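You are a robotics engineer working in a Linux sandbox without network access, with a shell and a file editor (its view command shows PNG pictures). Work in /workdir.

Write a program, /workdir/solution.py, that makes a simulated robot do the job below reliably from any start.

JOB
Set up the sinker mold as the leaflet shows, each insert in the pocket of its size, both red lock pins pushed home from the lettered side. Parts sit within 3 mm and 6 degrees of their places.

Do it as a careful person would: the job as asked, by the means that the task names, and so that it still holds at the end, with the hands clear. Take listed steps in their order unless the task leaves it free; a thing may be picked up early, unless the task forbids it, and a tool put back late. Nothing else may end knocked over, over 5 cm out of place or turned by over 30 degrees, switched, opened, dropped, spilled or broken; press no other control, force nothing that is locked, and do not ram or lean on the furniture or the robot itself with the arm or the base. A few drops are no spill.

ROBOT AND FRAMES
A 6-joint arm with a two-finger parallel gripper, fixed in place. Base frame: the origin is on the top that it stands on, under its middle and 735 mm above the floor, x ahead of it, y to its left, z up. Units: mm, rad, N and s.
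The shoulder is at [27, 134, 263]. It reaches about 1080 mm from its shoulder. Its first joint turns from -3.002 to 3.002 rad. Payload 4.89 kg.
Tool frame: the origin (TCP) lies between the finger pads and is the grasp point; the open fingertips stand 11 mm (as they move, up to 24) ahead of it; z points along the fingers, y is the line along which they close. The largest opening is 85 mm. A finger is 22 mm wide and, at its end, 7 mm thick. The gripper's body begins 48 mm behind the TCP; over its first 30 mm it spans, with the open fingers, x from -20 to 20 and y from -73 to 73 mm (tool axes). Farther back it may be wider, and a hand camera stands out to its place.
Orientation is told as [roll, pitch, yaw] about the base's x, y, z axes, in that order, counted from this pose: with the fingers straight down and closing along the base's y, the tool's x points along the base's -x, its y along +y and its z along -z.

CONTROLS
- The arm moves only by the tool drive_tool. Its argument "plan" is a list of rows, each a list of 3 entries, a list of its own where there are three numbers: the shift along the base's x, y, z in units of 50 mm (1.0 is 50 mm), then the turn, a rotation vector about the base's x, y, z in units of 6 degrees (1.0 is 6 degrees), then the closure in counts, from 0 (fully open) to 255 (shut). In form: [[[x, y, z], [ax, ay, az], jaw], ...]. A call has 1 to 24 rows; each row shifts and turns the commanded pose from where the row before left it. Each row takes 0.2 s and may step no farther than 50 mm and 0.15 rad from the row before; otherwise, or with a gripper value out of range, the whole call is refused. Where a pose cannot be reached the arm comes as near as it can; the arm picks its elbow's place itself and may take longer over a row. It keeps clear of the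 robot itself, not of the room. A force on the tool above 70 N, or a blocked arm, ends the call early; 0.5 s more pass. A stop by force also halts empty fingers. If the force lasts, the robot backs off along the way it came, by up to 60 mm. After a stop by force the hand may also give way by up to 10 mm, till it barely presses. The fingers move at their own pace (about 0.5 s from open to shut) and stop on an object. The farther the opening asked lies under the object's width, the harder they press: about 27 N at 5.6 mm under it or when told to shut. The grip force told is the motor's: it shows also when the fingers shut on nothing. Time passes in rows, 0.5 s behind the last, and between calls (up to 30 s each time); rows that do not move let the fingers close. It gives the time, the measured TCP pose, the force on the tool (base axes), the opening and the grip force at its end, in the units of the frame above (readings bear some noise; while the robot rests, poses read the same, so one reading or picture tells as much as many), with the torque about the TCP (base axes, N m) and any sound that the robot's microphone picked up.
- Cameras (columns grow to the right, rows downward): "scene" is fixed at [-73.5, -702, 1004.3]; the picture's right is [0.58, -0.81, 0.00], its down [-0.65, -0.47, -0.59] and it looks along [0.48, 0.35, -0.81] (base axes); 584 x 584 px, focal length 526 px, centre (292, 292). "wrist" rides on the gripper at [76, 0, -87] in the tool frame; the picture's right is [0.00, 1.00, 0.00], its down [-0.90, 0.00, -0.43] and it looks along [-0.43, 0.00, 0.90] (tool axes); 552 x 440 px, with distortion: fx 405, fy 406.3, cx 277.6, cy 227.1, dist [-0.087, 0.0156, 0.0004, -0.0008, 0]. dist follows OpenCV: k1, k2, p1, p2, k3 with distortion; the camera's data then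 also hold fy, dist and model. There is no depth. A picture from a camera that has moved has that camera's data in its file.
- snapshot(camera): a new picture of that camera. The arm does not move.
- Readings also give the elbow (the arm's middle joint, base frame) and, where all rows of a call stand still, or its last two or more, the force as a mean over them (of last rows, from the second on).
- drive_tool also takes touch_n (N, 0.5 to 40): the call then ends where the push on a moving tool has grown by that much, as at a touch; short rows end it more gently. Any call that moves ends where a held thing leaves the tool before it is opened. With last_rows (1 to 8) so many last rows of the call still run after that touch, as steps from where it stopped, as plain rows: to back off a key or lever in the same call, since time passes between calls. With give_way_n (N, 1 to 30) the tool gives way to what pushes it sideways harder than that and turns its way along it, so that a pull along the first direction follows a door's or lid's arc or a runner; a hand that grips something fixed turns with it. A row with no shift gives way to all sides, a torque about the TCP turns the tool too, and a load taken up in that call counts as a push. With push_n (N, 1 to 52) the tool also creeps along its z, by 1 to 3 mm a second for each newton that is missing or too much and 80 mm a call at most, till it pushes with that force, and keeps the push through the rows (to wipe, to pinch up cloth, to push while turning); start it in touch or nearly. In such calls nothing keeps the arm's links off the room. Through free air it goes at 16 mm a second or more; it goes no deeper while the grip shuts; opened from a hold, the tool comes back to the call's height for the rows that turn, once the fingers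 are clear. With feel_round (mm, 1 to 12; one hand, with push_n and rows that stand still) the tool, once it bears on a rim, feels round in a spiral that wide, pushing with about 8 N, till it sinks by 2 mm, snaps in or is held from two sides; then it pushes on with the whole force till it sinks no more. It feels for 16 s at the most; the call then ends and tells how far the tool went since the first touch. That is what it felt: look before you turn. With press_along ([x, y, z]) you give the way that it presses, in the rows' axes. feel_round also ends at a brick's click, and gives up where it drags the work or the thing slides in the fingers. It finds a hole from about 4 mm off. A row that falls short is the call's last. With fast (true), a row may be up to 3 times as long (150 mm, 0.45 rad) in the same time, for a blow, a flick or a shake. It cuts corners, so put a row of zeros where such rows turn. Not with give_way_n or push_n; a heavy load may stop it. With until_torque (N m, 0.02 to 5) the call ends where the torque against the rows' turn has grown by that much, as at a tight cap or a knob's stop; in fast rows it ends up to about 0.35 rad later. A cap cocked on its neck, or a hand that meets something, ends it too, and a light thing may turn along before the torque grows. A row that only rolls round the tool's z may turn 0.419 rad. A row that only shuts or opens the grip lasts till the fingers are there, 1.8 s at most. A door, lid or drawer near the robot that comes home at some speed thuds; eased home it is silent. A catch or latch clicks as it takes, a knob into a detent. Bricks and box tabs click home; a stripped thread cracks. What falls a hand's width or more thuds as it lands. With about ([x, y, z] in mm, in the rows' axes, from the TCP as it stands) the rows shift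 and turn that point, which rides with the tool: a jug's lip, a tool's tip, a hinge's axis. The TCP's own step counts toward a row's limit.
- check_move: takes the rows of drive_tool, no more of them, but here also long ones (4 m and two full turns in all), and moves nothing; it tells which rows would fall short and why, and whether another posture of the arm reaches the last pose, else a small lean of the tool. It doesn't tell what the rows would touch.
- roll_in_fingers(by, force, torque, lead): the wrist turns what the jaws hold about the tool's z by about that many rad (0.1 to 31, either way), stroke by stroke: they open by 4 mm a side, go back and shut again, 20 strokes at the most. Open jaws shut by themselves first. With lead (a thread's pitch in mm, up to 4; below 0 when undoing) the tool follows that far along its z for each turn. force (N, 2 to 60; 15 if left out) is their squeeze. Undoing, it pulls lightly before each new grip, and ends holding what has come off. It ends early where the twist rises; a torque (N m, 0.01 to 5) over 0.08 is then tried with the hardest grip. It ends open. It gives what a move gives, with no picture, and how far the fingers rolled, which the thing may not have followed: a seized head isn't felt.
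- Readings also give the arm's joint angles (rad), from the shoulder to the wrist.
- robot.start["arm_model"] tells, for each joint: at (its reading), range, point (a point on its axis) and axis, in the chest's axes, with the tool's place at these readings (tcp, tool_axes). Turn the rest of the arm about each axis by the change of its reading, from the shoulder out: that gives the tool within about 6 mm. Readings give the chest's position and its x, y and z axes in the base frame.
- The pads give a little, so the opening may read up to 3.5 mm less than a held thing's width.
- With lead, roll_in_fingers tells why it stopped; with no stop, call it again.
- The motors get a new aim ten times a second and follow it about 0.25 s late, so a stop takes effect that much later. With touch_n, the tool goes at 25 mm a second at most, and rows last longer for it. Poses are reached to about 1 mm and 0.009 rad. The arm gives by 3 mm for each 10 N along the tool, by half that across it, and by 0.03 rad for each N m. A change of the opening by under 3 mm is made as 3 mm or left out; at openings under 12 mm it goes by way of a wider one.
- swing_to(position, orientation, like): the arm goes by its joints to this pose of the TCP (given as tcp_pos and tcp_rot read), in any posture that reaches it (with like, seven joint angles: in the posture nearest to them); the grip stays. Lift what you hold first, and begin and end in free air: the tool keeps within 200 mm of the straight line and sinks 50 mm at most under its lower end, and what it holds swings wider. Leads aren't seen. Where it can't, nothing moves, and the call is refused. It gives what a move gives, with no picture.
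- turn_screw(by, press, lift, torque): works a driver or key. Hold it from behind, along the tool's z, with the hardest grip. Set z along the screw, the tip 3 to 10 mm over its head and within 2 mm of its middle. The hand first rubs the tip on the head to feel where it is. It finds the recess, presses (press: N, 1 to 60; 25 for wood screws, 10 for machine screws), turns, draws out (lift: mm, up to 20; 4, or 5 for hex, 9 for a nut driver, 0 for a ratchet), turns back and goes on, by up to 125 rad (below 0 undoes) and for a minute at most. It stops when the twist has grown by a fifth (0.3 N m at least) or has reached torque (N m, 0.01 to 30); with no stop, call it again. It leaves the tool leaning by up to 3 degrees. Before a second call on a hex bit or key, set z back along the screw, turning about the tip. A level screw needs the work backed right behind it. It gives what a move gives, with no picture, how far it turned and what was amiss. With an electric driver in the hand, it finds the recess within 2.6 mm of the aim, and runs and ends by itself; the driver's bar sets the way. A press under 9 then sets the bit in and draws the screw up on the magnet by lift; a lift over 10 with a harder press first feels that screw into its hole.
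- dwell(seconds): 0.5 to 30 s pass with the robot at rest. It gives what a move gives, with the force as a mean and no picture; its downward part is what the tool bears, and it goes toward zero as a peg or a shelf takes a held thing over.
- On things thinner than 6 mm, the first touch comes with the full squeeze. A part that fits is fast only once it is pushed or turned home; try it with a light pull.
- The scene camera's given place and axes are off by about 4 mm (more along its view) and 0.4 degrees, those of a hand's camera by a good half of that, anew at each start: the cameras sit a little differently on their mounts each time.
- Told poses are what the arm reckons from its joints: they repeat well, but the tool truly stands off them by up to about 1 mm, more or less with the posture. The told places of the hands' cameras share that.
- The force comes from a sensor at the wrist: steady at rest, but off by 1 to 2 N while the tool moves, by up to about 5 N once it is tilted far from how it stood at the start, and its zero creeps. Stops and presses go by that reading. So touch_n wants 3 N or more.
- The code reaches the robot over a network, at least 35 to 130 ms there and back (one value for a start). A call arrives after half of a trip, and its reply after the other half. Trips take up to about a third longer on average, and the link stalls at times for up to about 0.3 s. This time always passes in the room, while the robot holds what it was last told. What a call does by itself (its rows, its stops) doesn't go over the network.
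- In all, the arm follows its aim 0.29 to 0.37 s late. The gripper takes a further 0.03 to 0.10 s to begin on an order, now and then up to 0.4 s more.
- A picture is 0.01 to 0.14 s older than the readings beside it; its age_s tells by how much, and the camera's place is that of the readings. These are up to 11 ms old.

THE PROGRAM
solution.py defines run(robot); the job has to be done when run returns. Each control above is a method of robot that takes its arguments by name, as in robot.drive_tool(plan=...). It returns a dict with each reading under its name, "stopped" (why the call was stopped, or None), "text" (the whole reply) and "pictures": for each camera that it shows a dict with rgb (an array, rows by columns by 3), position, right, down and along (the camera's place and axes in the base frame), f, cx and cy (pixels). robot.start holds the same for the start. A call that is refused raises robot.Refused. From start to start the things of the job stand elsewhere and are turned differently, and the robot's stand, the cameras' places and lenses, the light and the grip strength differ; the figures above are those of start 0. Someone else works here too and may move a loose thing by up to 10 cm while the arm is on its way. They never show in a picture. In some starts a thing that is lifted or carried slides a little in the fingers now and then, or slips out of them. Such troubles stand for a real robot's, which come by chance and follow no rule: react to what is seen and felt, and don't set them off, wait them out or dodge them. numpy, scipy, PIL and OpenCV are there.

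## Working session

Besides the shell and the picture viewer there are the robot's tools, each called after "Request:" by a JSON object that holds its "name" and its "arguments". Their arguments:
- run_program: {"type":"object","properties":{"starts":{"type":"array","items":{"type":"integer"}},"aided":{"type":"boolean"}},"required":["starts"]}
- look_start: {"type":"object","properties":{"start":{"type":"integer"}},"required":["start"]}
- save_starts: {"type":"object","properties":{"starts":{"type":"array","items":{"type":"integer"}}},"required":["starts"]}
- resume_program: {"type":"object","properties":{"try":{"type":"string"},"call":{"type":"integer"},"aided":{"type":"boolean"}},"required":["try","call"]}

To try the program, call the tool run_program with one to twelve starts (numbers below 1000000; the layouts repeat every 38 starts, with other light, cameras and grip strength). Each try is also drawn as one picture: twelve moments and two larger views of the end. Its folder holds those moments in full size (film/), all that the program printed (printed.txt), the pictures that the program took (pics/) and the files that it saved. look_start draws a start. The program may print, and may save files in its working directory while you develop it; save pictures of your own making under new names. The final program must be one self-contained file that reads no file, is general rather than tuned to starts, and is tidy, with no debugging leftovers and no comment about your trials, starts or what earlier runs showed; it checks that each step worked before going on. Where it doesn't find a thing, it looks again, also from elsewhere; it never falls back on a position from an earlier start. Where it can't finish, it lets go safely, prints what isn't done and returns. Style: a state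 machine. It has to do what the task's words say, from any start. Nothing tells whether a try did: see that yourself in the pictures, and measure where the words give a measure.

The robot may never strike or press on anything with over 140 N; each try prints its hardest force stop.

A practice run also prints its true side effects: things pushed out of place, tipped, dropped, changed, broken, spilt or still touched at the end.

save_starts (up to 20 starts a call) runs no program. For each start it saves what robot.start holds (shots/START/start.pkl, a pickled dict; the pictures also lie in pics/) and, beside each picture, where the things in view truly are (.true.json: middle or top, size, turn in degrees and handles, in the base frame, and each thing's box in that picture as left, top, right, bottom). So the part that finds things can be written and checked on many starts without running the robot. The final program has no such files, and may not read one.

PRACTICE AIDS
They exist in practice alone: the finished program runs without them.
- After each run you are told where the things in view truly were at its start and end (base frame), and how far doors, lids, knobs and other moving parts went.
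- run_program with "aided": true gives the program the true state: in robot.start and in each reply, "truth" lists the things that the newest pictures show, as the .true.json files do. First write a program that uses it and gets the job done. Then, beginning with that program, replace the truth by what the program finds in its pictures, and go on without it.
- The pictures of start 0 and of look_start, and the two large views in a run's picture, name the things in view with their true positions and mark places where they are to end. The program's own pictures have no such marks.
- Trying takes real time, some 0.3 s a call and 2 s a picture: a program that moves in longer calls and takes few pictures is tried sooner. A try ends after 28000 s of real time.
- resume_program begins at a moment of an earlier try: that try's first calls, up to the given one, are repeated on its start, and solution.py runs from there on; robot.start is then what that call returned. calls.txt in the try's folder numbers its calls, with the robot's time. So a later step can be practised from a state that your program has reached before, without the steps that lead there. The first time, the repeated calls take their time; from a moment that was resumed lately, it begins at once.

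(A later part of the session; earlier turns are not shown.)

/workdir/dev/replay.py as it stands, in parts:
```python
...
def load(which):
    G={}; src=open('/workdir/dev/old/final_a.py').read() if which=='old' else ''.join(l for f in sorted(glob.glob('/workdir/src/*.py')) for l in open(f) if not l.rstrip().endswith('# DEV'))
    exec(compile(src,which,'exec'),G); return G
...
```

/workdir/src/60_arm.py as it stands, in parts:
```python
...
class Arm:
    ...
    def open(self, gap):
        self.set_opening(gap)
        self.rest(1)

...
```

```bash
cd /workdir; cat dev/ins.py; python dev/ins.py 041; ls runs | grep 041; md5sum solution.py
```

```text
"""Montage of the last picture in which the four inserts show in the block. usage: ins.py RUNPREFIX"""
import sys; sys.path.insert(0,'dev')
from lib import *
from t37 import truth
ims=[]
for run in sorted(glob.glob(f'runs/{sys.argv[1]}_*')):
    if not glob.glob(run+'/pics/*wrist.png') or not os.path.exists(run+'/film.png'): continue
    s=int(run.split('start')[1]); pl=truth(s)['sprue plate']; B=Pose.level([*pl['centre'][:2],0],pl['yaw'])@Pose((10,-85,0))@BLOCK_ON_BOARD
    best=[(0,None,None)]*2
    for p in sorted(glob.glob(run+'/pics/*wrist.png'))[8:]:
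        v=mkview(p,np.zeros(7),40)
        if v.tool.p[2]>200: continue
        b=np.array([v.sample(v.project(B(ring(k.width/2-2,48,x)))[None],v.masks['brass']).mean() for k,x in zip(INSERTS,POCKETS)])
        for i,q in enumerate((b[:3].min(),b[3]*(b[2]+.1))):
            if q>best[i][0]: best[i]=(q,v,p)
    row=[]
    for (q,v,p),x,w in zip(best,(-25,50),(230,160)):
        if v is None: row.append(np.zeros((150,w,3),np.uint8)); continue
        c=v.project(B(vec(x,0,42))[None])[0]; d=v.project(B(vec(x+20,0,42))[None])[0]-v.project(B(vec(x-20,0,42))[None])[0]
        M=cv2.getRotationMatrix2D(tuple(map(float,c)),math.degrees(math.atan2(d[1],d[0])),58/np.linalg.norm(d)); M[:,2]+=vec(w/2,70)-c
        im=cv2.warpAffine(cv2.imread(p),M,(w,150),flags=cv2.INTER_CUBIC); im=(255*(im/255.)**.7).astype(np.uint8)
        cv2.putText(im,f"{s} {os.path.basename(p)[:3]}",(4,14),0,.45,(255,255,255),1); row.append(im)
    ims.append(cv2.copyMakeBorder(np.hstack(row),0,4,0,8,0))
sheet(ims,3)
039_start1041
041_start1055
041_start1056
041_start1057
041_start1058
041_start1059
041_start1060
041_start1061
041_start1062
041_start1063
041_start1065
3a00b33da3c2baed5f8eb8d36321f8ed  solution.py
```

View /workdir/view/a.png

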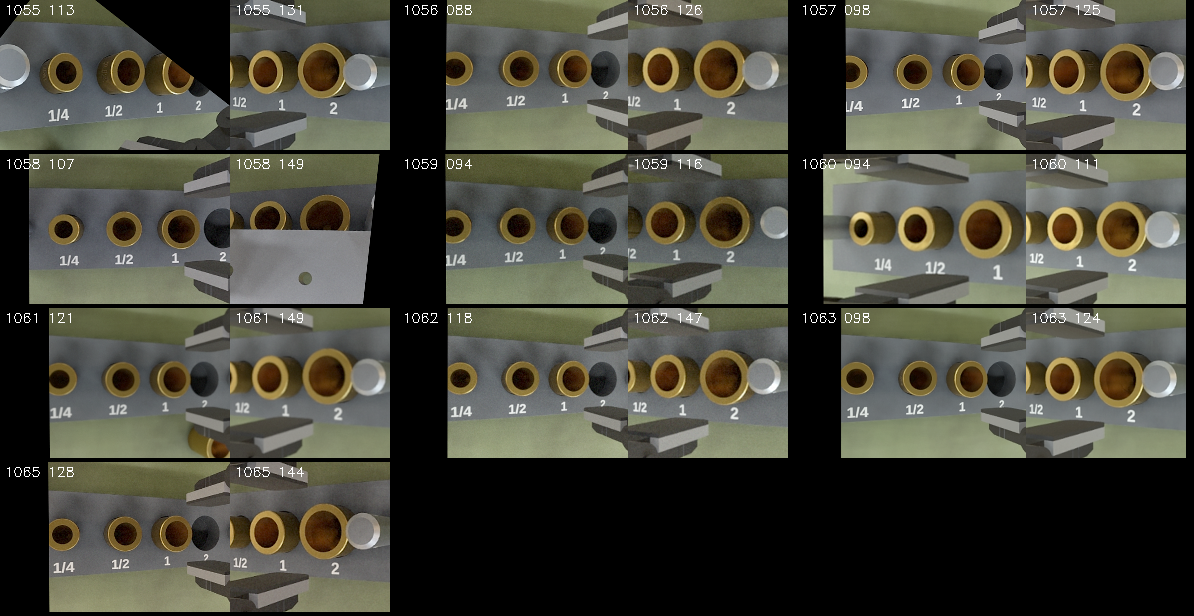

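View /workdir/runs/041_start1065/film.png

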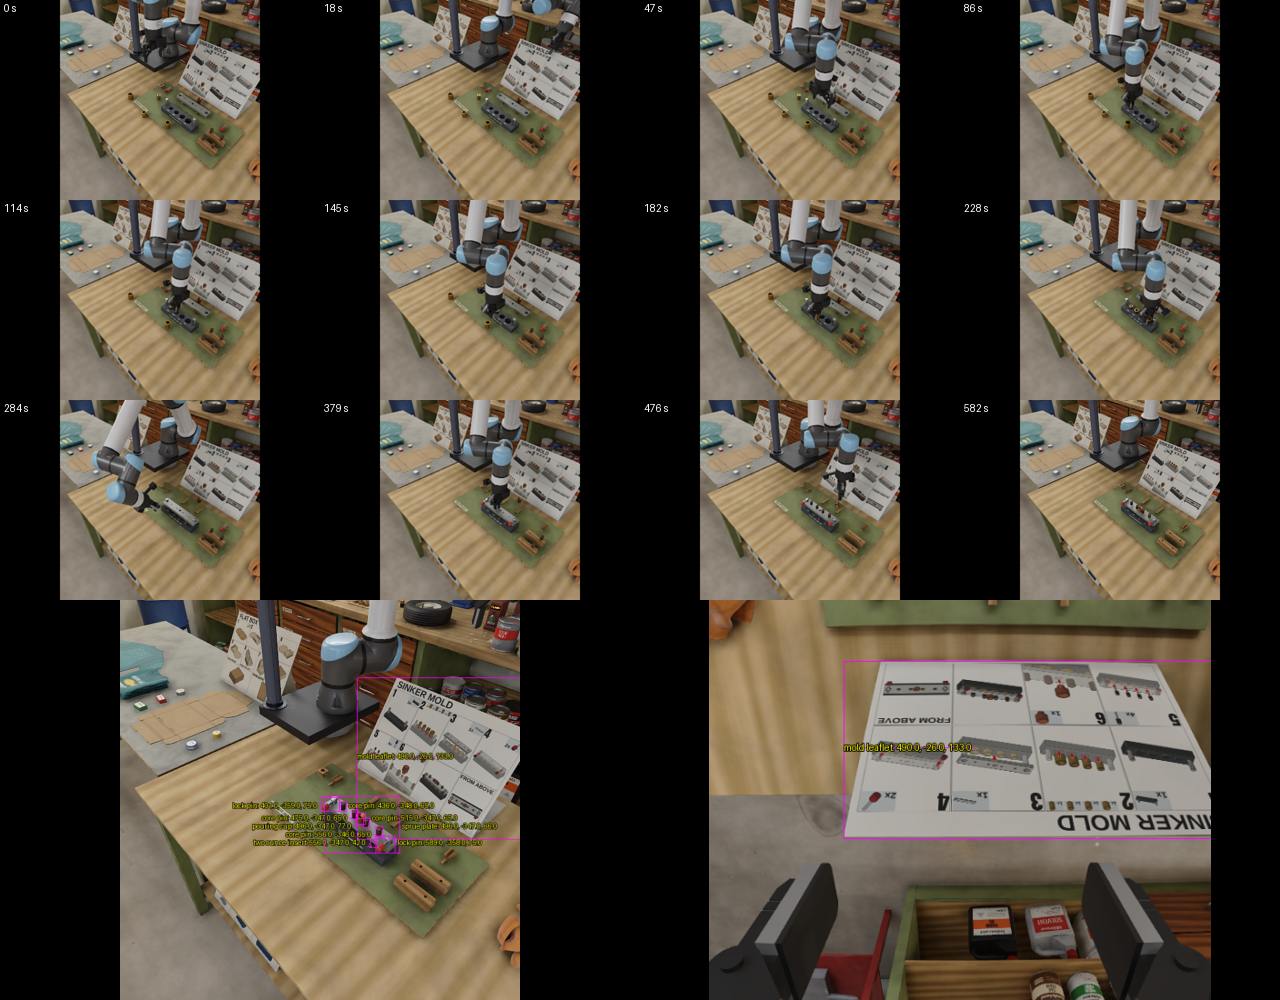

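```bash
cd /workdir; ls runs/041_start1062 runs/041_start1062/film; ls runs/041_start1062/pics | tail -14; cat dev/last.py; cat runs/041_start1065/printed.txt; grep -i -c thud runs/041_start10*/calls.txt; sed -n 1,5p runs/041_start1065/calls.txt | cut -c1-200
```

```text
runs/041_start1062:
calls.txt
film
film.png
pics
printed.txt
solution.py

runs/041_start1062/film:
00_0s.png
01_18s.png
02_45s.png
03_82s.png
04_107s.png
05_140s.png
06_169s.png
07_215s.png
08_269s.png
09_340s.png
10_424s.png
11_507s.png
259_wrist.json
259_wrist.png
265_wrist.json
265_wrist.png
276_wrist.json
276_wrist.png
280_wrist.json
280_wrist.png
282_wrist.json
282_wrist.png
284_wrist.json
284_wrist.png
294_wrist.json
294_wrist.png
import sys,glob,os,cv2,numpy as np
run,a,b,step,n,sc=sys.argv[1],int(sys.argv[2]),int(sys.argv[3]),int(sys.argv[4]),int(sys.argv[5]),float(sys.argv[6])
P=[p for p in sorted(glob.glob(f'runs/{run}/pics/*wrist.png')) if a<=int(os.path.basename(p)[:3])<=b][::step]; ims=[]
for p in P:
    im=cv2.imread(p); im=np.clip(im*(120/np.median(im[...,1]))**.7,0,255).astype(np.uint8); im=cv2.resize(im,None,fx=sc,fy=sc,interpolation=cv2.INTER_AREA); cv2.putText(im,os.path.basename(p)[:3],(4,16),0,.6,(255,255,255),2); ims.append(im)
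while len(ims)%n: ims.append(ims[0]*0)
cv2.imwrite(sys.argv[7] if len(sys.argv)>7 else 'view/a.png',np.vstack([np.hstack(ims[i:i+n]) for i in range(0,len(ims),n)]))
The 1 oz insert slipped out of the fingers.
The 1 oz insert slipped out of the fingers.
The pouring cup slipped out of the fingers.
The mold is set up.
runs/041_start1055/calls.txt:0
runs/041_start1056/calls.txt:0
runs/041_start1057/calls.txt:0
runs/041_start1058/calls.txt:0
runs/041_start1059/calls.txt:0
runs/041_start1060/calls.txt:0
runs/041_start1061/calls.txt:0
runs/041_start1062/calls.txt:0
runs/041_start1063/calls.txt:0
runs/041_start1065/calls.txt:0
1 0.1 s snapshot
2 6.5 s drive_tool
3 6.6 s snapshot
4 12.2 s drive_tool
5 15.2 s drive_tool
```

```bash
cd /workdir; cat > dev/endlook.py <<'EOF'
import sys,glob,os,cv2,numpy as np,json
ims=[]
for run in sorted(glob.glob(f'runs/{sys.argv[1]}_*')):
    P=[p for p in sorted(glob.glob(run+'/pics/*wrist.png')) if json.load(open(p[:-4]+'.json'))['position'][2]<450]
    if len(P)<5: continue
    for p in P[-2:]:
        im=cv2.imread(p); im=np.clip(im*(120/np.median(im[...,1]))**.7,0,255).astype(np.uint8)[20:330]
        im=cv2.resize(im,None,fx=.6,fy=.6,interpolation=cv2.INTER_AREA); cv2.putText(im,run[-4:],(4,16),0,.6,(255,255,255),2); ims.append(im)
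while len(ims)%4: ims.append(ims[0]*0)
cv2.imwrite('view/b.png',np.vstack([np.hstack(ims[i:i+4]) for i in range(0,len(ims),4)]))
EOF
python dev/endlook.py 041
```

```text
(no output)
```

View /workdir/view/b.png

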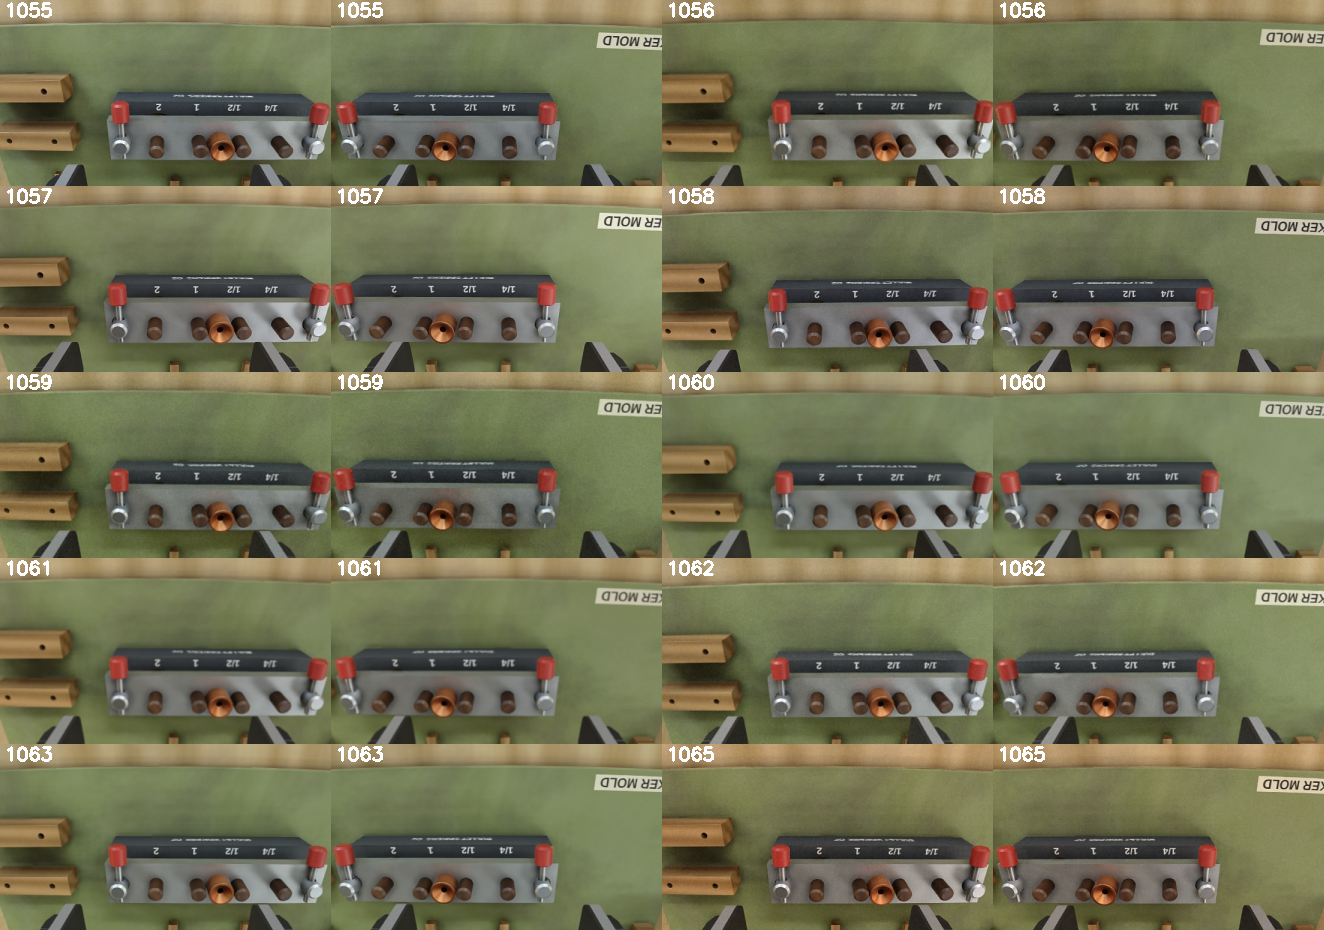

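Request:
{"name": "run_program", "arguments": {"starts": [1067,1068,1069,1070,1071,1072,1073,1074,1075,1076,1077,1078]}}

```text
start 1067: the program ran to its end; ended at 469 s after 235 calls; force stops 0; side effects: none; picture: runs/042_start1067/film.png
truly, at the start (base frame, mm): quarter ounce insert middle [575.0, -209.0, 30.0], turned 13.0 degrees; half ounce insert middle [127.0, -334.0, 12.0], turned 90.0 degrees; one ounce insert middle [513.0, -428.0, 18.0], turned -2.0 degrees; two ounce insert middle [319.0, -441.0, 18.0], turned 127.0 degrees; sprue plate middle [435.0, -177.0, 28.0], turned 0.0 degrees; lock pin middle [245.0, -185.0, 27.0], turned 0.0 degrees; lock pin middle [645.0, -185.0, 27.0], turned 0.0 degrees; core pin middle [625.0, -336.0, 45.0], turned 0.0 degrees; core pin middle [679.0, -337.0, 45.0], turned 0.0 degrees; core pin middle [625.0, -276.0, 45.0], turned 0.0 degrees; core pin middle [680.0, -276.0, 45.0], turned 0.0 degrees; pouring cup middle [277.0, -354.0, 27.0], turned -51.0 degrees; mold leaflet middle [484.0, 30.0, 133.0], turned 0.0 degrees; mold parts board middle [445.0, -262.0, 21.0], turned 0.0 degrees
truly, at the end (base frame, mm): sprue plate middle [444.0, -297.0, 66.0], turned 0.0 degrees; lock pin middle [351.0, -309.0, 75.0], turned 0.0 degrees; lock pin middle [539.0, -309.0, 75.0], turned 0.0 degrees; core pin middle [425.0, -297.0, 65.0], turned -15.0 degrees; core pin middle [504.0, -297.0, 65.0], turned 165.0 degrees; core pin middle [384.0, -297.0, 65.0], turned 75.0 degrees; core pin middle [464.0, -297.0, 65.0], turned -16.0 degrees; pouring cup middle [444.0, -298.0, 77.0], turned -21.0 degrees; mold leaflet middle [484.0, 30.0, 133.0], turned 0.0 degrees
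The mold is set up.

start 1068: the program ran to its end; ended at 635 s after 309 calls; force stops 0; side effects: none; picture: runs/042_start1068/film.png
truly, at the start (base frame, mm): quarter ounce insert middle [532.0, -288.0, 30.0], turned -15.0 degrees; half ounce insert middle [396.0, -153.0, 12.0], turned 177.0 degrees; one ounce insert middle [365.0, -406.0, 30.0], turned 99.0 degrees; two ounce insert middle [233.0, -427.0, 30.0], turned -119.0 degrees; sprue plate middle [435.0, -227.0, 28.0], turned 0.0 degrees; lock pin middle [245.0, -235.0, 27.0], turned 0.0 degrees; lock pin middle [645.0, -235.0, 27.0], turned 0.0 degrees; core pin middle [625.0, -386.0, 45.0], turned 0.0 degrees; core pin middle [679.0, -387.0, 45.0], turned 0.0 degrees; core pin middle [625.0, -326.0, 45.0], turned 0.0 degrees; core pin middle [680.0, -326.0, 45.0], turned 0.0 degrees; pouring cup middle [218.0, -173.0, 27.0], turned -25.0 degrees; mold leaflet middle [485.0, -36.0, 133.0], turned 0.0 degrees
truly, at the end (base frame, mm): sprue plate middle [446.0, -347.0, 66.0], turned 0.0 degrees; lock pin middle [352.0, -359.0, 75.0], turned 1.0 degrees; lock pin middle [540.0, -358.0, 75.0], turned 0.0 degrees; core pin middle [426.0, -347.0, 65.0], turned -15.0 degrees; core pin middle [507.0, -347.0, 65.0], turned 165.0 degrees; core pin middle [386.0, -347.0, 65.0], turned 75.0 degrees; core pin middle [466.0, -347.0, 65.0], turned -15.0 degrees; pouring cup middle [446.0, -346.0, 77.0], turned 18.0 degrees; mold leaflet middle [488.0, -36.0, 133.0], turned -1.0 degrees
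The pouring cup slipped out of the fingers.
The mold is set up.

start 1069: the program ran to its end; ended at 587 s after 285 calls; force stops 0; side effects: none; picture: runs/042_start1069/film.png
truly, at the start (base frame, mm): quarter ounce insert middle [178.0, -297.0, 18.0], turned 80.0 degrees; half ounce insert middle [510.0, -440.0, 30.0], turned 145.0 degrees; one ounce insert middle [367.0, -138.0, 14.0], turned -179.0 degrees; two ounce insert middle [169.0, -373.0, 16.0], turned 95.0 degrees; sprue plate middle [485.0, -227.0, 28.0], turned 0.0 degrees; lock pin middle [295.0, -235.0, 27.0], turned 0.0 degrees; lock pin middle [695.0, -235.0, 27.0], turned 0.0 degrees; core pin middle [675.0, -386.0, 45.0], turned 0.0 degrees; core pin middle [729.0, -387.0, 45.0], turned 0.0 degrees; core pin middle [675.0, -326.0, 45.0], turned 0.0 degrees; core pin middle [730.0, -326.0, 45.0], turned 0.0 degrees; pouring cup middle [310.0, -153.0, 15.0], turned 136.0 degrees; mold leaflet middle [504.0, -20.0, 133.0], turned 1.0 degrees
truly, at the end (base frame, mm): sprue plate middle [494.0, -347.0, 66.0], turned 0.0 degrees; lock pin middle [400.0, -358.0, 75.0], turned 0.0 degrees; lock pin middle [588.0, -358.0, 75.0], turned 0.0 degrees; core pin middle [474.0, -347.0, 65.0], turned -15.0 degrees; core pin middle [553.0, -346.0, 65.0], turned 165.0 degrees; core pin middle [433.0, -347.0, 65.0], turned 76.0 degrees; core pin middle [513.0, -347.0, 65.0], turned -15.0 degrees; pouring cup middle [494.0, -347.0, 77.0], turned 137.0 degrees; mold leaflet middle [504.0, -20.0, 133.0], turned 1.0 degrees
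The mold is set up.

start 1070: the program ran to its end; ended at 610 s after 305 calls; force stops 0; side effects: none; picture: runs/042_start1070/film.png
truly, at the start (base frame, mm): quarter ounce insert middle [243.0, -469.0, 18.0], turned -136.0 degrees; half ounce insert middle [125.0, -367.0, 12.0], turned -94.0 degrees; one ounce insert middle [304.0, -483.0, 14.0], turned 180.0 degrees; two ounce insert middle [439.0, -430.0, 30.0], turned 36.0 degrees; sprue plate middle [435.0, -227.0, 28.0], turned 0.0 degrees; lock pin middle [245.0, -235.0, 27.0], turned 0.0 degrees; lock pin middle [645.0, -235.0, 27.0], turned 0.0 degrees; core pin middle [625.0, -386.0, 45.0], turned 0.0 degrees; core pin middle [679.0, -387.0, 45.0], turned 0.0 degrees; core pin middle [625.0, -326.0, 45.0], turned 0.0 degrees; core pin middle [680.0, -326.0, 45.0], turned 0.0 degrees; pouring cup middle [255.0, -331.0, 27.0], turned 128.0 degrees; mold leaflet middle [430.0, -34.0, 133.0], turned 5.0 degrees
truly, at the end (base frame, mm): sprue plate middle [444.0, -346.0, 66.0], turned 0.0 degrees; lock pin middle [351.0, -358.0, 75.0], turned 0.0 degrees; lock pin middle [538.0, -357.0, 75.0], turned 0.0 degrees; core pin middle [424.0, -347.0, 65.0], turned -15.0 degrees; core pin middle [504.0, -345.0, 65.0], turned 163.0 degrees; core pin middle [384.0, -347.0, 65.0], turned 76.0 degrees; core pin middle [464.0, -346.0, 65.0], turned -15.0 degrees; pouring cup middle [445.0, -345.0, 77.0], turned 158.0 degrees; mold leaflet middle [434.0, -37.0, 133.0], turned 5.0 degrees
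The mold is set up.

start 1071: the program ran to its end; ended at 555 s after 263 calls; force stops 0; side effects: none; picture: runs/042_start1071/film.png
truly, at the start (base frame, mm): quarter ounce insert middle [455.0, -427.0, 10.0], turned 178.0 degrees; half ounce insert middle [282.0, -354.0, 30.0], turned -151.0 degrees; one ounce insert middle [185.0, -373.0, 18.0], turned 69.0 degrees; two ounce insert middle [187.0, -310.0, 18.0], turned -27.0 degrees; sprue plate middle [485.0, -177.0, 28.0], turned 0.0 degrees; lock pin middle [295.0, -185.0, 27.0], turned 0.0 degrees; lock pin middle [695.0, -185.0, 27.0], turned 0.0 degrees; core pin middle [675.0, -336.0, 45.0], turned 0.0 degrees; core pin middle [729.0, -337.0, 45.0], turned 0.0 degrees; core pin middle [675.0, -276.0, 45.0], turned 0.0 degrees; core pin middle [730.0, -276.0, 45.0], turned 0.0 degrees; pouring cup middle [234.0, -241.0, 27.0], turned 163.0 degrees; mold leaflet middle [490.0, 3.0, 133.0], turned 3.0 degrees
truly, at the end (base frame, mm): sprue plate middle [496.0, -297.0, 66.0], turned 0.0 degrees; lock pin middle [402.0, -309.0, 75.0], turned 1.0 degrees; lock pin middle [590.0, -309.0, 75.0], turned 0.0 degrees; core pin middle [476.0, -297.0, 65.0], turned -15.0 degrees; core pin middle [556.0, -297.0, 65.0], turned 165.0 degrees; core pin middle [436.0, -297.0, 65.0], turned 76.0 degrees; core pin middle [516.0, -297.0, 65.0], turned -15.0 degrees; pouring cup middle [496.0, -298.0, 77.0], turned 44.0 degrees; mold leaflet middle [503.0, 0.0, 133.0], turned 3.0 degrees
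The pouring cup slipped out of the fingers.
The mold is set up.

start 1072: the program ran to its end; ended at 524 s after 260 calls; force stops 0; side effects: none; picture: runs/042_start1072/film.png
truly, at the start (base frame, mm): quarter ounce insert middle [427.0, -160.0, 18.0], turned -51.0 degrees; half ounce insert middle [373.0, -440.0, 30.0], turned -76.0 degrees; one ounce insert middle [230.0, -426.0, 30.0], turned 151.0 degrees; two ounce insert middle [576.0, -417.0, 30.0], turned 8.0 degrees; sprue plate middle [435.0, -227.0, 28.0], turned 0.0 degrees; lock pin middle [245.0, -235.0, 27.0], turned 0.0 degrees; lock pin middle [645.0, -235.0, 27.0], turned 0.0 degrees; core pin middle [625.0, -386.0, 45.0], turned 0.0 degrees; core pin middle [679.0, -387.0, 45.0], turned 0.0 degrees; core pin middle [625.0, -326.0, 45.0], turned 0.0 degrees; core pin middle [680.0, -326.0, 45.0], turned 0.0 degrees; pouring cup middle [134.0, -296.0, 15.0], turned -49.0 degrees; mold leaflet middle [441.0, -21.0, 133.0], turned 1.0 degrees
truly, at the end (base frame, mm): sprue plate middle [444.0, -346.0, 66.0], turned 0.0 degrees; lock pin middle [350.0, -358.0, 75.0], turned 178.0 degrees; lock pin middle [538.0, -358.0, 75.0], turned -1.0 degrees; core pin middle [424.0, -346.0, 65.0], turned -15.0 degrees; core pin middle [504.0, -346.0, 65.0], turned 164.0 degrees; core pin middle [384.0, -346.0, 65.0], turned 75.0 degrees; core pin middle [464.0, -346.0, 65.0], turned -29.0 degrees; pouring cup middle [445.0, -346.0, 77.0], turned -3.0 degrees; mold leaflet middle [444.0, -21.0, 133.0], turned 1.0 degrees
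The lock pin has shifted in the fingers.
The mold is set up.

start 1073: the program ran to its end; ended at 445 s after 220 calls; force stops 0; side effects: none; picture: runs/042_start1073/film.png
truly, at the start (base frame, mm): quarter ounce insert middle [166.0, -438.0, 30.0], turned -104.0 degrees; half ounce insert middle [105.0, -346.0, 18.0], turned -112.0 degrees; one ounce insert middle [408.0, -420.0, 30.0], turned -10.0 degrees; two ounce insert middle [553.0, -415.0, 30.0], turned 20.0 degrees; sprue plate middle [435.0, -227.0, 28.0], turned 0.0 degrees; lock pin middle [245.0, -235.0, 27.0], turned 0.0 degrees; lock pin middle [645.0, -235.0, 27.0], turned 0.0 degrees; core pin middle [625.0, -386.0, 45.0], turned 0.0 degrees; core pin middle [679.0, -387.0, 45.0], turned 0.0 degrees; core pin middle [625.0, -326.0, 45.0], turned 0.0 degrees; core pin middle [680.0, -326.0, 45.0], turned 0.0 degrees; pouring cup middle [243.0, -388.0, 27.0], turned -100.0 degrees; mold leaflet middle [469.0, -22.0, 133.0], turned -2.0 degrees
truly, at the end (base frame, mm): sprue plate middle [445.0, -346.0, 66.0], turned 0.0 degrees; lock pin middle [351.0, -358.0, 75.0], turned 0.0 degrees; lock pin middle [539.0, -358.0, 75.0], turned 0.0 degrees; core pin middle [425.0, -347.0, 65.0], turned -15.0 degrees; core pin middle [506.0, -346.0, 65.0], turned 164.0 degrees; core pin middle [385.0, -346.0, 65.0], turned 75.0 degrees; core pin middle [465.0, -346.0, 65.0], turned -15.0 degrees; pouring cup middle [446.0, -345.0, 77.0], turned -71.0 degrees; mold leaflet middle [470.0, -23.0, 133.0], turned -2.0 degrees
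The mold is set up.

start 1074: the program ran to its end; ended at 529 s after 258 calls; force stops 0; side effects: none; picture: runs/042_start1074/film.png
truly, at the start (base frame, mm): quarter ounce insert middle [537.0, -474.0, 18.0], turned 94.0 degrees; half ounce insert middle [381.0, -472.0, 18.0], turned 126.0 degrees; one ounce insert middle [441.0, -178.0, 30.0], turned -3.0 degrees; two ounce insert middle [457.0, -487.0, 16.0], turned 2.0 degrees; sprue plate middle [485.0, -227.0, 28.0], turned 0.0 degrees; lock pin middle [295.0, -235.0, 27.0], turned 0.0 degrees; lock pin middle [695.0, -235.0, 27.0], turned 0.0 degrees; core pin middle [675.0, -386.0, 45.0], turned 0.0 degrees; core pin middle [729.0, -387.0, 45.0], turned 0.0 degrees; core pin middle [675.0, -326.0, 45.0], turned 0.0 degrees; core pin middle [730.0, -326.0, 45.0], turned 0.0 degrees; pouring cup middle [295.0, -405.0, 27.0], turned -23.0 degrees; mold leaflet middle [481.0, -37.0, 133.0], turned 1.0 degrees
truly, at the end (base frame, mm): sprue plate middle [494.0, -347.0, 66.0], turned 0.0 degrees; lock pin middle [401.0, -359.0, 75.0], turned 0.0 degrees; lock pin middle [588.0, -359.0, 75.0], turned -1.0 degrees; core pin middle [474.0, -347.0, 65.0], turned -15.0 degrees; core pin middle [555.0, -348.0, 65.0], turned 164.0 degrees; core pin middle [434.0, -348.0, 65.0], turned 75.0 degrees; core pin middle [514.0, -348.0, 65.0], turned -16.0 degrees; pouring cup middle [494.0, -348.0, 77.0], turned 5.0 degrees; mold leaflet middle [485.0, -32.0, 133.0], turned 1.0 degrees
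The 1/4 oz insert slipped out of the fingers.
The mold is set up.

start 1075: the program ran to its end; ended at 497 s after 250 calls; force stops 0; side effects: none; picture: runs/042_start1075/film.png
truly, at the start (base frame, mm): quarter ounce insert middle [186.0, -310.0, 30.0], turned 133.0 degrees; half ounce insert middle [293.0, -440.0, 30.0], turned -76.0 degrees; one ounce insert middle [177.0, -426.0, 30.0], turned 167.0 degrees; two ounce insert middle [113.0, -376.0, 18.0], turned -126.0 degrees; sprue plate middle [435.0, -227.0, 28.0], turned 0.0 degrees; lock pin middle [245.0, -235.0, 27.0], turned 0.0 degrees; lock pin middle [645.0, -235.0, 27.0], turned 0.0 degrees; core pin middle [625.0, -386.0, 45.0], turned 0.0 degrees; core pin middle [679.0, -387.0, 45.0], turned 0.0 degrees; core pin middle [625.0, -326.0, 45.0], turned 0.0 degrees; core pin middle [680.0, -326.0, 45.0], turned 0.0 degrees; pouring cup middle [279.0, -151.0, 15.0], turned -12.0 degrees; mold leaflet middle [445.0, -27.0, 133.0], turned 0.0 degrees
truly, at the end (base frame, mm): two ounce insert middle [506.0, -347.0, 42.0], turned 99.0 degrees; sprue plate middle [445.0, -347.0, 66.0], turned 0.0 degrees; lock pin middle [351.0, -358.0, 75.0], turned 1.0 degrees; lock pin middle [539.0, -358.0, 75.0], turned 0.0 degrees; core pin middle [424.0, -346.0, 65.0], turned -15.0 degrees; core pin middle [505.0, -347.0, 65.0], turned 165.0 degrees; core pin middle [385.0, -346.0, 65.0], turned 75.0 degrees; core pin middle [464.0, -346.0, 65.0], turned -15.0 degrees; pouring cup middle [445.0, -347.0, 77.0], turned -11.0 degrees; mold leaflet middle [446.0, -25.0, 133.0], turned 0.0 degrees
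The 1/4 oz insert slipped out of the fingers.
The mold is set up.

start 1076: the program ran to its end; ended at 508 s after 252 calls; force stops 0; side effects: none; picture: runs/042_start1076/film.png
truly, at the start (base frame, mm): quarter ounce insert middle [420.0, -181.0, 30.0], turned 96.0 degrees; half ounce insert middle [126.0, -370.0, 18.0], turned 12.0 degrees; one ounce insert middle [278.0, -388.0, 30.0], turned 135.0 degrees; two ounce insert middle [470.0, -414.0, 30.0], turned 34.0 degrees; sprue plate middle [435.0, -227.0, 28.0], turned 0.0 degrees; lock pin middle [245.0, -235.0, 27.0], turned 0.0 degrees; lock pin middle [645.0, -235.0, 27.0], turned 0.0 degrees; core pin middle [625.0, -386.0, 45.0], turned 0.0 degrees; core pin middle [679.0, -387.0, 45.0], turned 0.0 degrees; core pin middle [625.0, -326.0, 45.0], turned 0.0 degrees; core pin middle [680.0, -326.0, 45.0], turned 0.0 degrees; pouring cup middle [150.0, -484.0, 11.0], turned 158.0 degrees; mold leaflet middle [429.0, -36.0, 133.0], turned -3.0 degrees; mold parts board middle [445.0, -312.0, 21.0], turned 0.0 degrees; mold block middle [445.0, -347.0, 50.0], turned 0.0 degrees
truly, at the end (base frame, mm): sprue plate middle [444.0, -346.0, 66.0], turned 0.0 degrees; lock pin middle [350.0, -358.0, 75.0], turned 0.0 degrees; lock pin middle [538.0, -358.0, 75.0], turned 0.0 degrees; core pin middle [424.0, -346.0, 65.0], turned -15.0 degrees; core pin middle [504.0, -345.0, 65.0], turned 165.0 degrees; core pin middle [385.0, -345.0, 65.0], turned 75.0 degrees; core pin middle [464.0, -346.0, 65.0], turned -14.0 degrees; pouring cup middle [444.0, -345.0, 77.0], turned 81.0 degrees; mold leaflet middle [435.0, -34.0, 133.0], turned -4.0 degrees
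The mold is set up.

start 1077: the program ran to its end; ended at 635 s after 314 calls; force stops 0; side effects: none; picture: runs/042_start1077/film.png
truly, at the start (base frame, mm): quarter ounce insert middle [351.0, -427.0, 30.0], turned 172.0 degrees; half ounce insert middle [185.0, -418.0, 30.0], turned -67.0 degrees; one ounce insert middle [260.0, -491.0, 14.0], turned 178.0 degrees; two ounce insert middle [497.0, -425.0, 30.0], turned -120.0 degrees; sprue plate middle [435.0, -227.0, 28.0], turned 0.0 degrees; lock pin middle [245.0, -235.0, 27.0], turned 0.0 degrees; lock pin middle [645.0, -235.0, 27.0], turned 0.0 degrees; core pin middle [625.0, -386.0, 45.0], turned 0.0 degrees; core pin middle [679.0, -387.0, 45.0], turned 0.0 degrees; core pin middle [625.0, -326.0, 45.0], turned 0.0 degrees; core pin middle [680.0, -326.0, 45.0], turned 0.0 degrees; pouring cup middle [281.0, -154.0, 15.0], turned -49.0 degrees; mold leaflet middle [445.0, -27.0, 133.0], turned 0.0 degrees
truly, at the end (base frame, mm): sprue plate middle [444.0, -346.0, 66.0], turned 0.0 degrees; lock pin middle [350.0, -358.0, 75.0], turned 0.0 degrees; lock pin middle [538.0, -358.0, 75.0], turned 0.0 degrees; core pin middle [424.0, -346.0, 65.0], turned -15.0 degrees; core pin middle [503.0, -346.0, 65.0], turned 164.0 degrees; core pin middle [384.0, -347.0, 65.0], turned 77.0 degrees; core pin middle [463.0, -346.0, 65.0], turned -15.0 degrees; pouring cup middle [444.0, -346.0, 77.0], turned -49.0 degrees; mold leaflet middle [445.0, -27.0, 133.0], turned 0.0 degrees
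The 1 oz insert slipped out of the fingers.
The mold is set up.

start 1078: the program ran to its end; ended at 480 s after 243 calls; force stops 0; side effects: none; picture: runs/042_start1078/film.png
truly, at the start (base frame, mm): quarter ounce insert middle [330.0, -417.0, 30.0], turned 45.0 degrees; half ounce insert middle [178.0, -340.0, 30.0], turned 38.0 degrees; one ounce insert middle [387.0, -448.0, 30.0], turned 134.0 degrees; two ounce insert middle [589.0, -356.0, 30.0], turned -90.0 degrees; sprue plate middle [435.0, -227.0, 28.0], turned 0.0 degrees; lock pin middle [245.0, -235.0, 27.0], turned 0.0 degrees; lock pin middle [645.0, -235.0, 27.0], turned 0.0 degrees; core pin middle [625.0, -386.0, 45.0], turned 0.0 degrees; core pin middle [679.0, -387.0, 45.0], turned 0.0 degrees; core pin middle [625.0, -326.0, 45.0], turned 0.0 degrees; core pin middle [680.0, -326.0, 45.0], turned 0.0 degrees; pouring cup middle [248.0, -159.0, 15.0], turned 141.0 degrees; mold leaflet middle [419.0, -23.0, 133.0], turned 1.0 degrees
truly, at the end (base frame, mm): sprue plate middle [444.0, -346.0, 66.0], turned 0.0 degrees; lock pin middle [350.0, -358.0, 75.0], turned 0.0 degrees; lock pin middle [538.0, -358.0, 75.0], turned 0.0 degrees; core pin middle [424.0, -346.0, 65.0], turned -15.0 degrees; core pin middle [504.0, -346.0, 65.0], turned 165.0 degrees; core pin middle [384.0, -346.0, 65.0], turned 74.0 degrees; core pin middle [464.0, -346.0, 65.0], turned -15.0 degrees; pouring cup middle [444.0, -346.0, 77.0], turned 172.0 degrees; mold leaflet middle [418.0, -24.0, 133.0], turned 2.0 degrees
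The mold is set up.
```

```bash
cd /workdir; md5sum solution.py dev/old/final_f.py runs/042_start1078/solution.py; python dev/ins.py 042; python dev/endlook.py 042; grep -c slipped runs/04[12]_*/printed.txt | grep -v ':0'; grep -H shifted runs/04[12]_*/printed.txt; tail -qn1 runs/04[12]_*/printed.txt | sort | uniq -c
```

```text
3a00b33da3c2baed5f8eb8d36321f8ed  solution.py
3a00b33da3c2baed5f8eb8d36321f8ed  dev/old/final_f.py
3a00b33da3c2baed5f8eb8d36321f8ed  runs/042_start1078/solution.py
runs/041_start1056/printed.txt:1
runs/041_start1062/printed.txt:1
runs/041_start1065/printed.txt:3
runs/042_start1068/printed.txt:1
runs/042_start1071/printed.txt:1
runs/042_start1074/printed.txt:1
runs/042_start1075/printed.txt:1
runs/042_start1077/printed.txt:1
runs/041_start1058/printed.txt:The sprue plate has shifted in the fingers.
runs/042_start1072/printed.txt:The lock pin has shifted in the fingers.
     22 The mold is set up.
```

View /workdir/view/a.png

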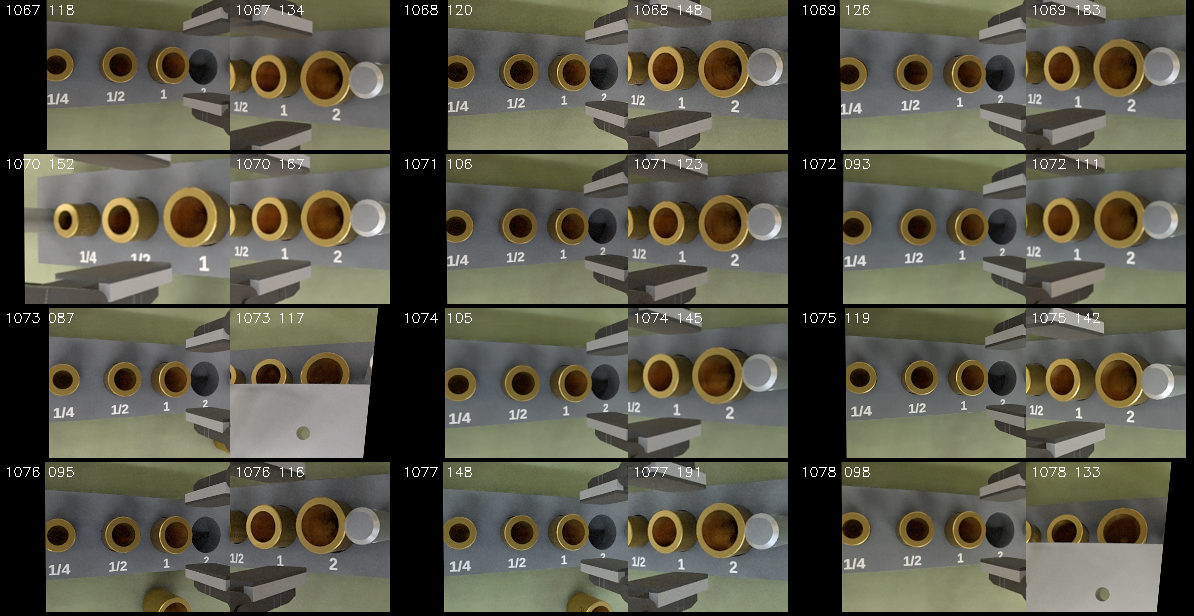

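View /workdir/view/b.png

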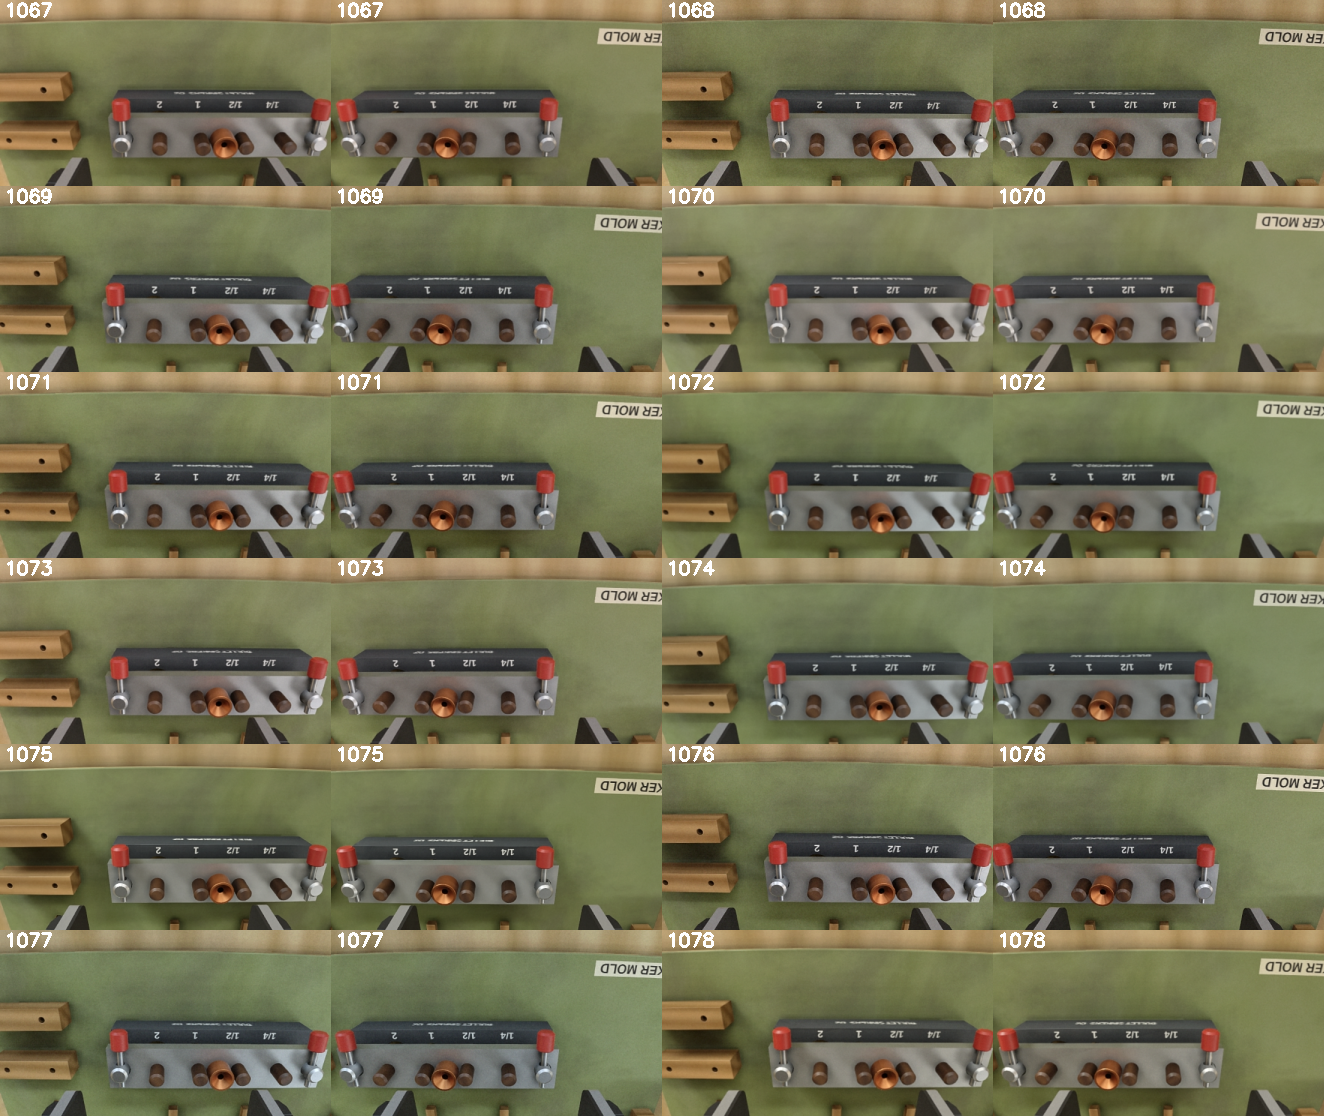

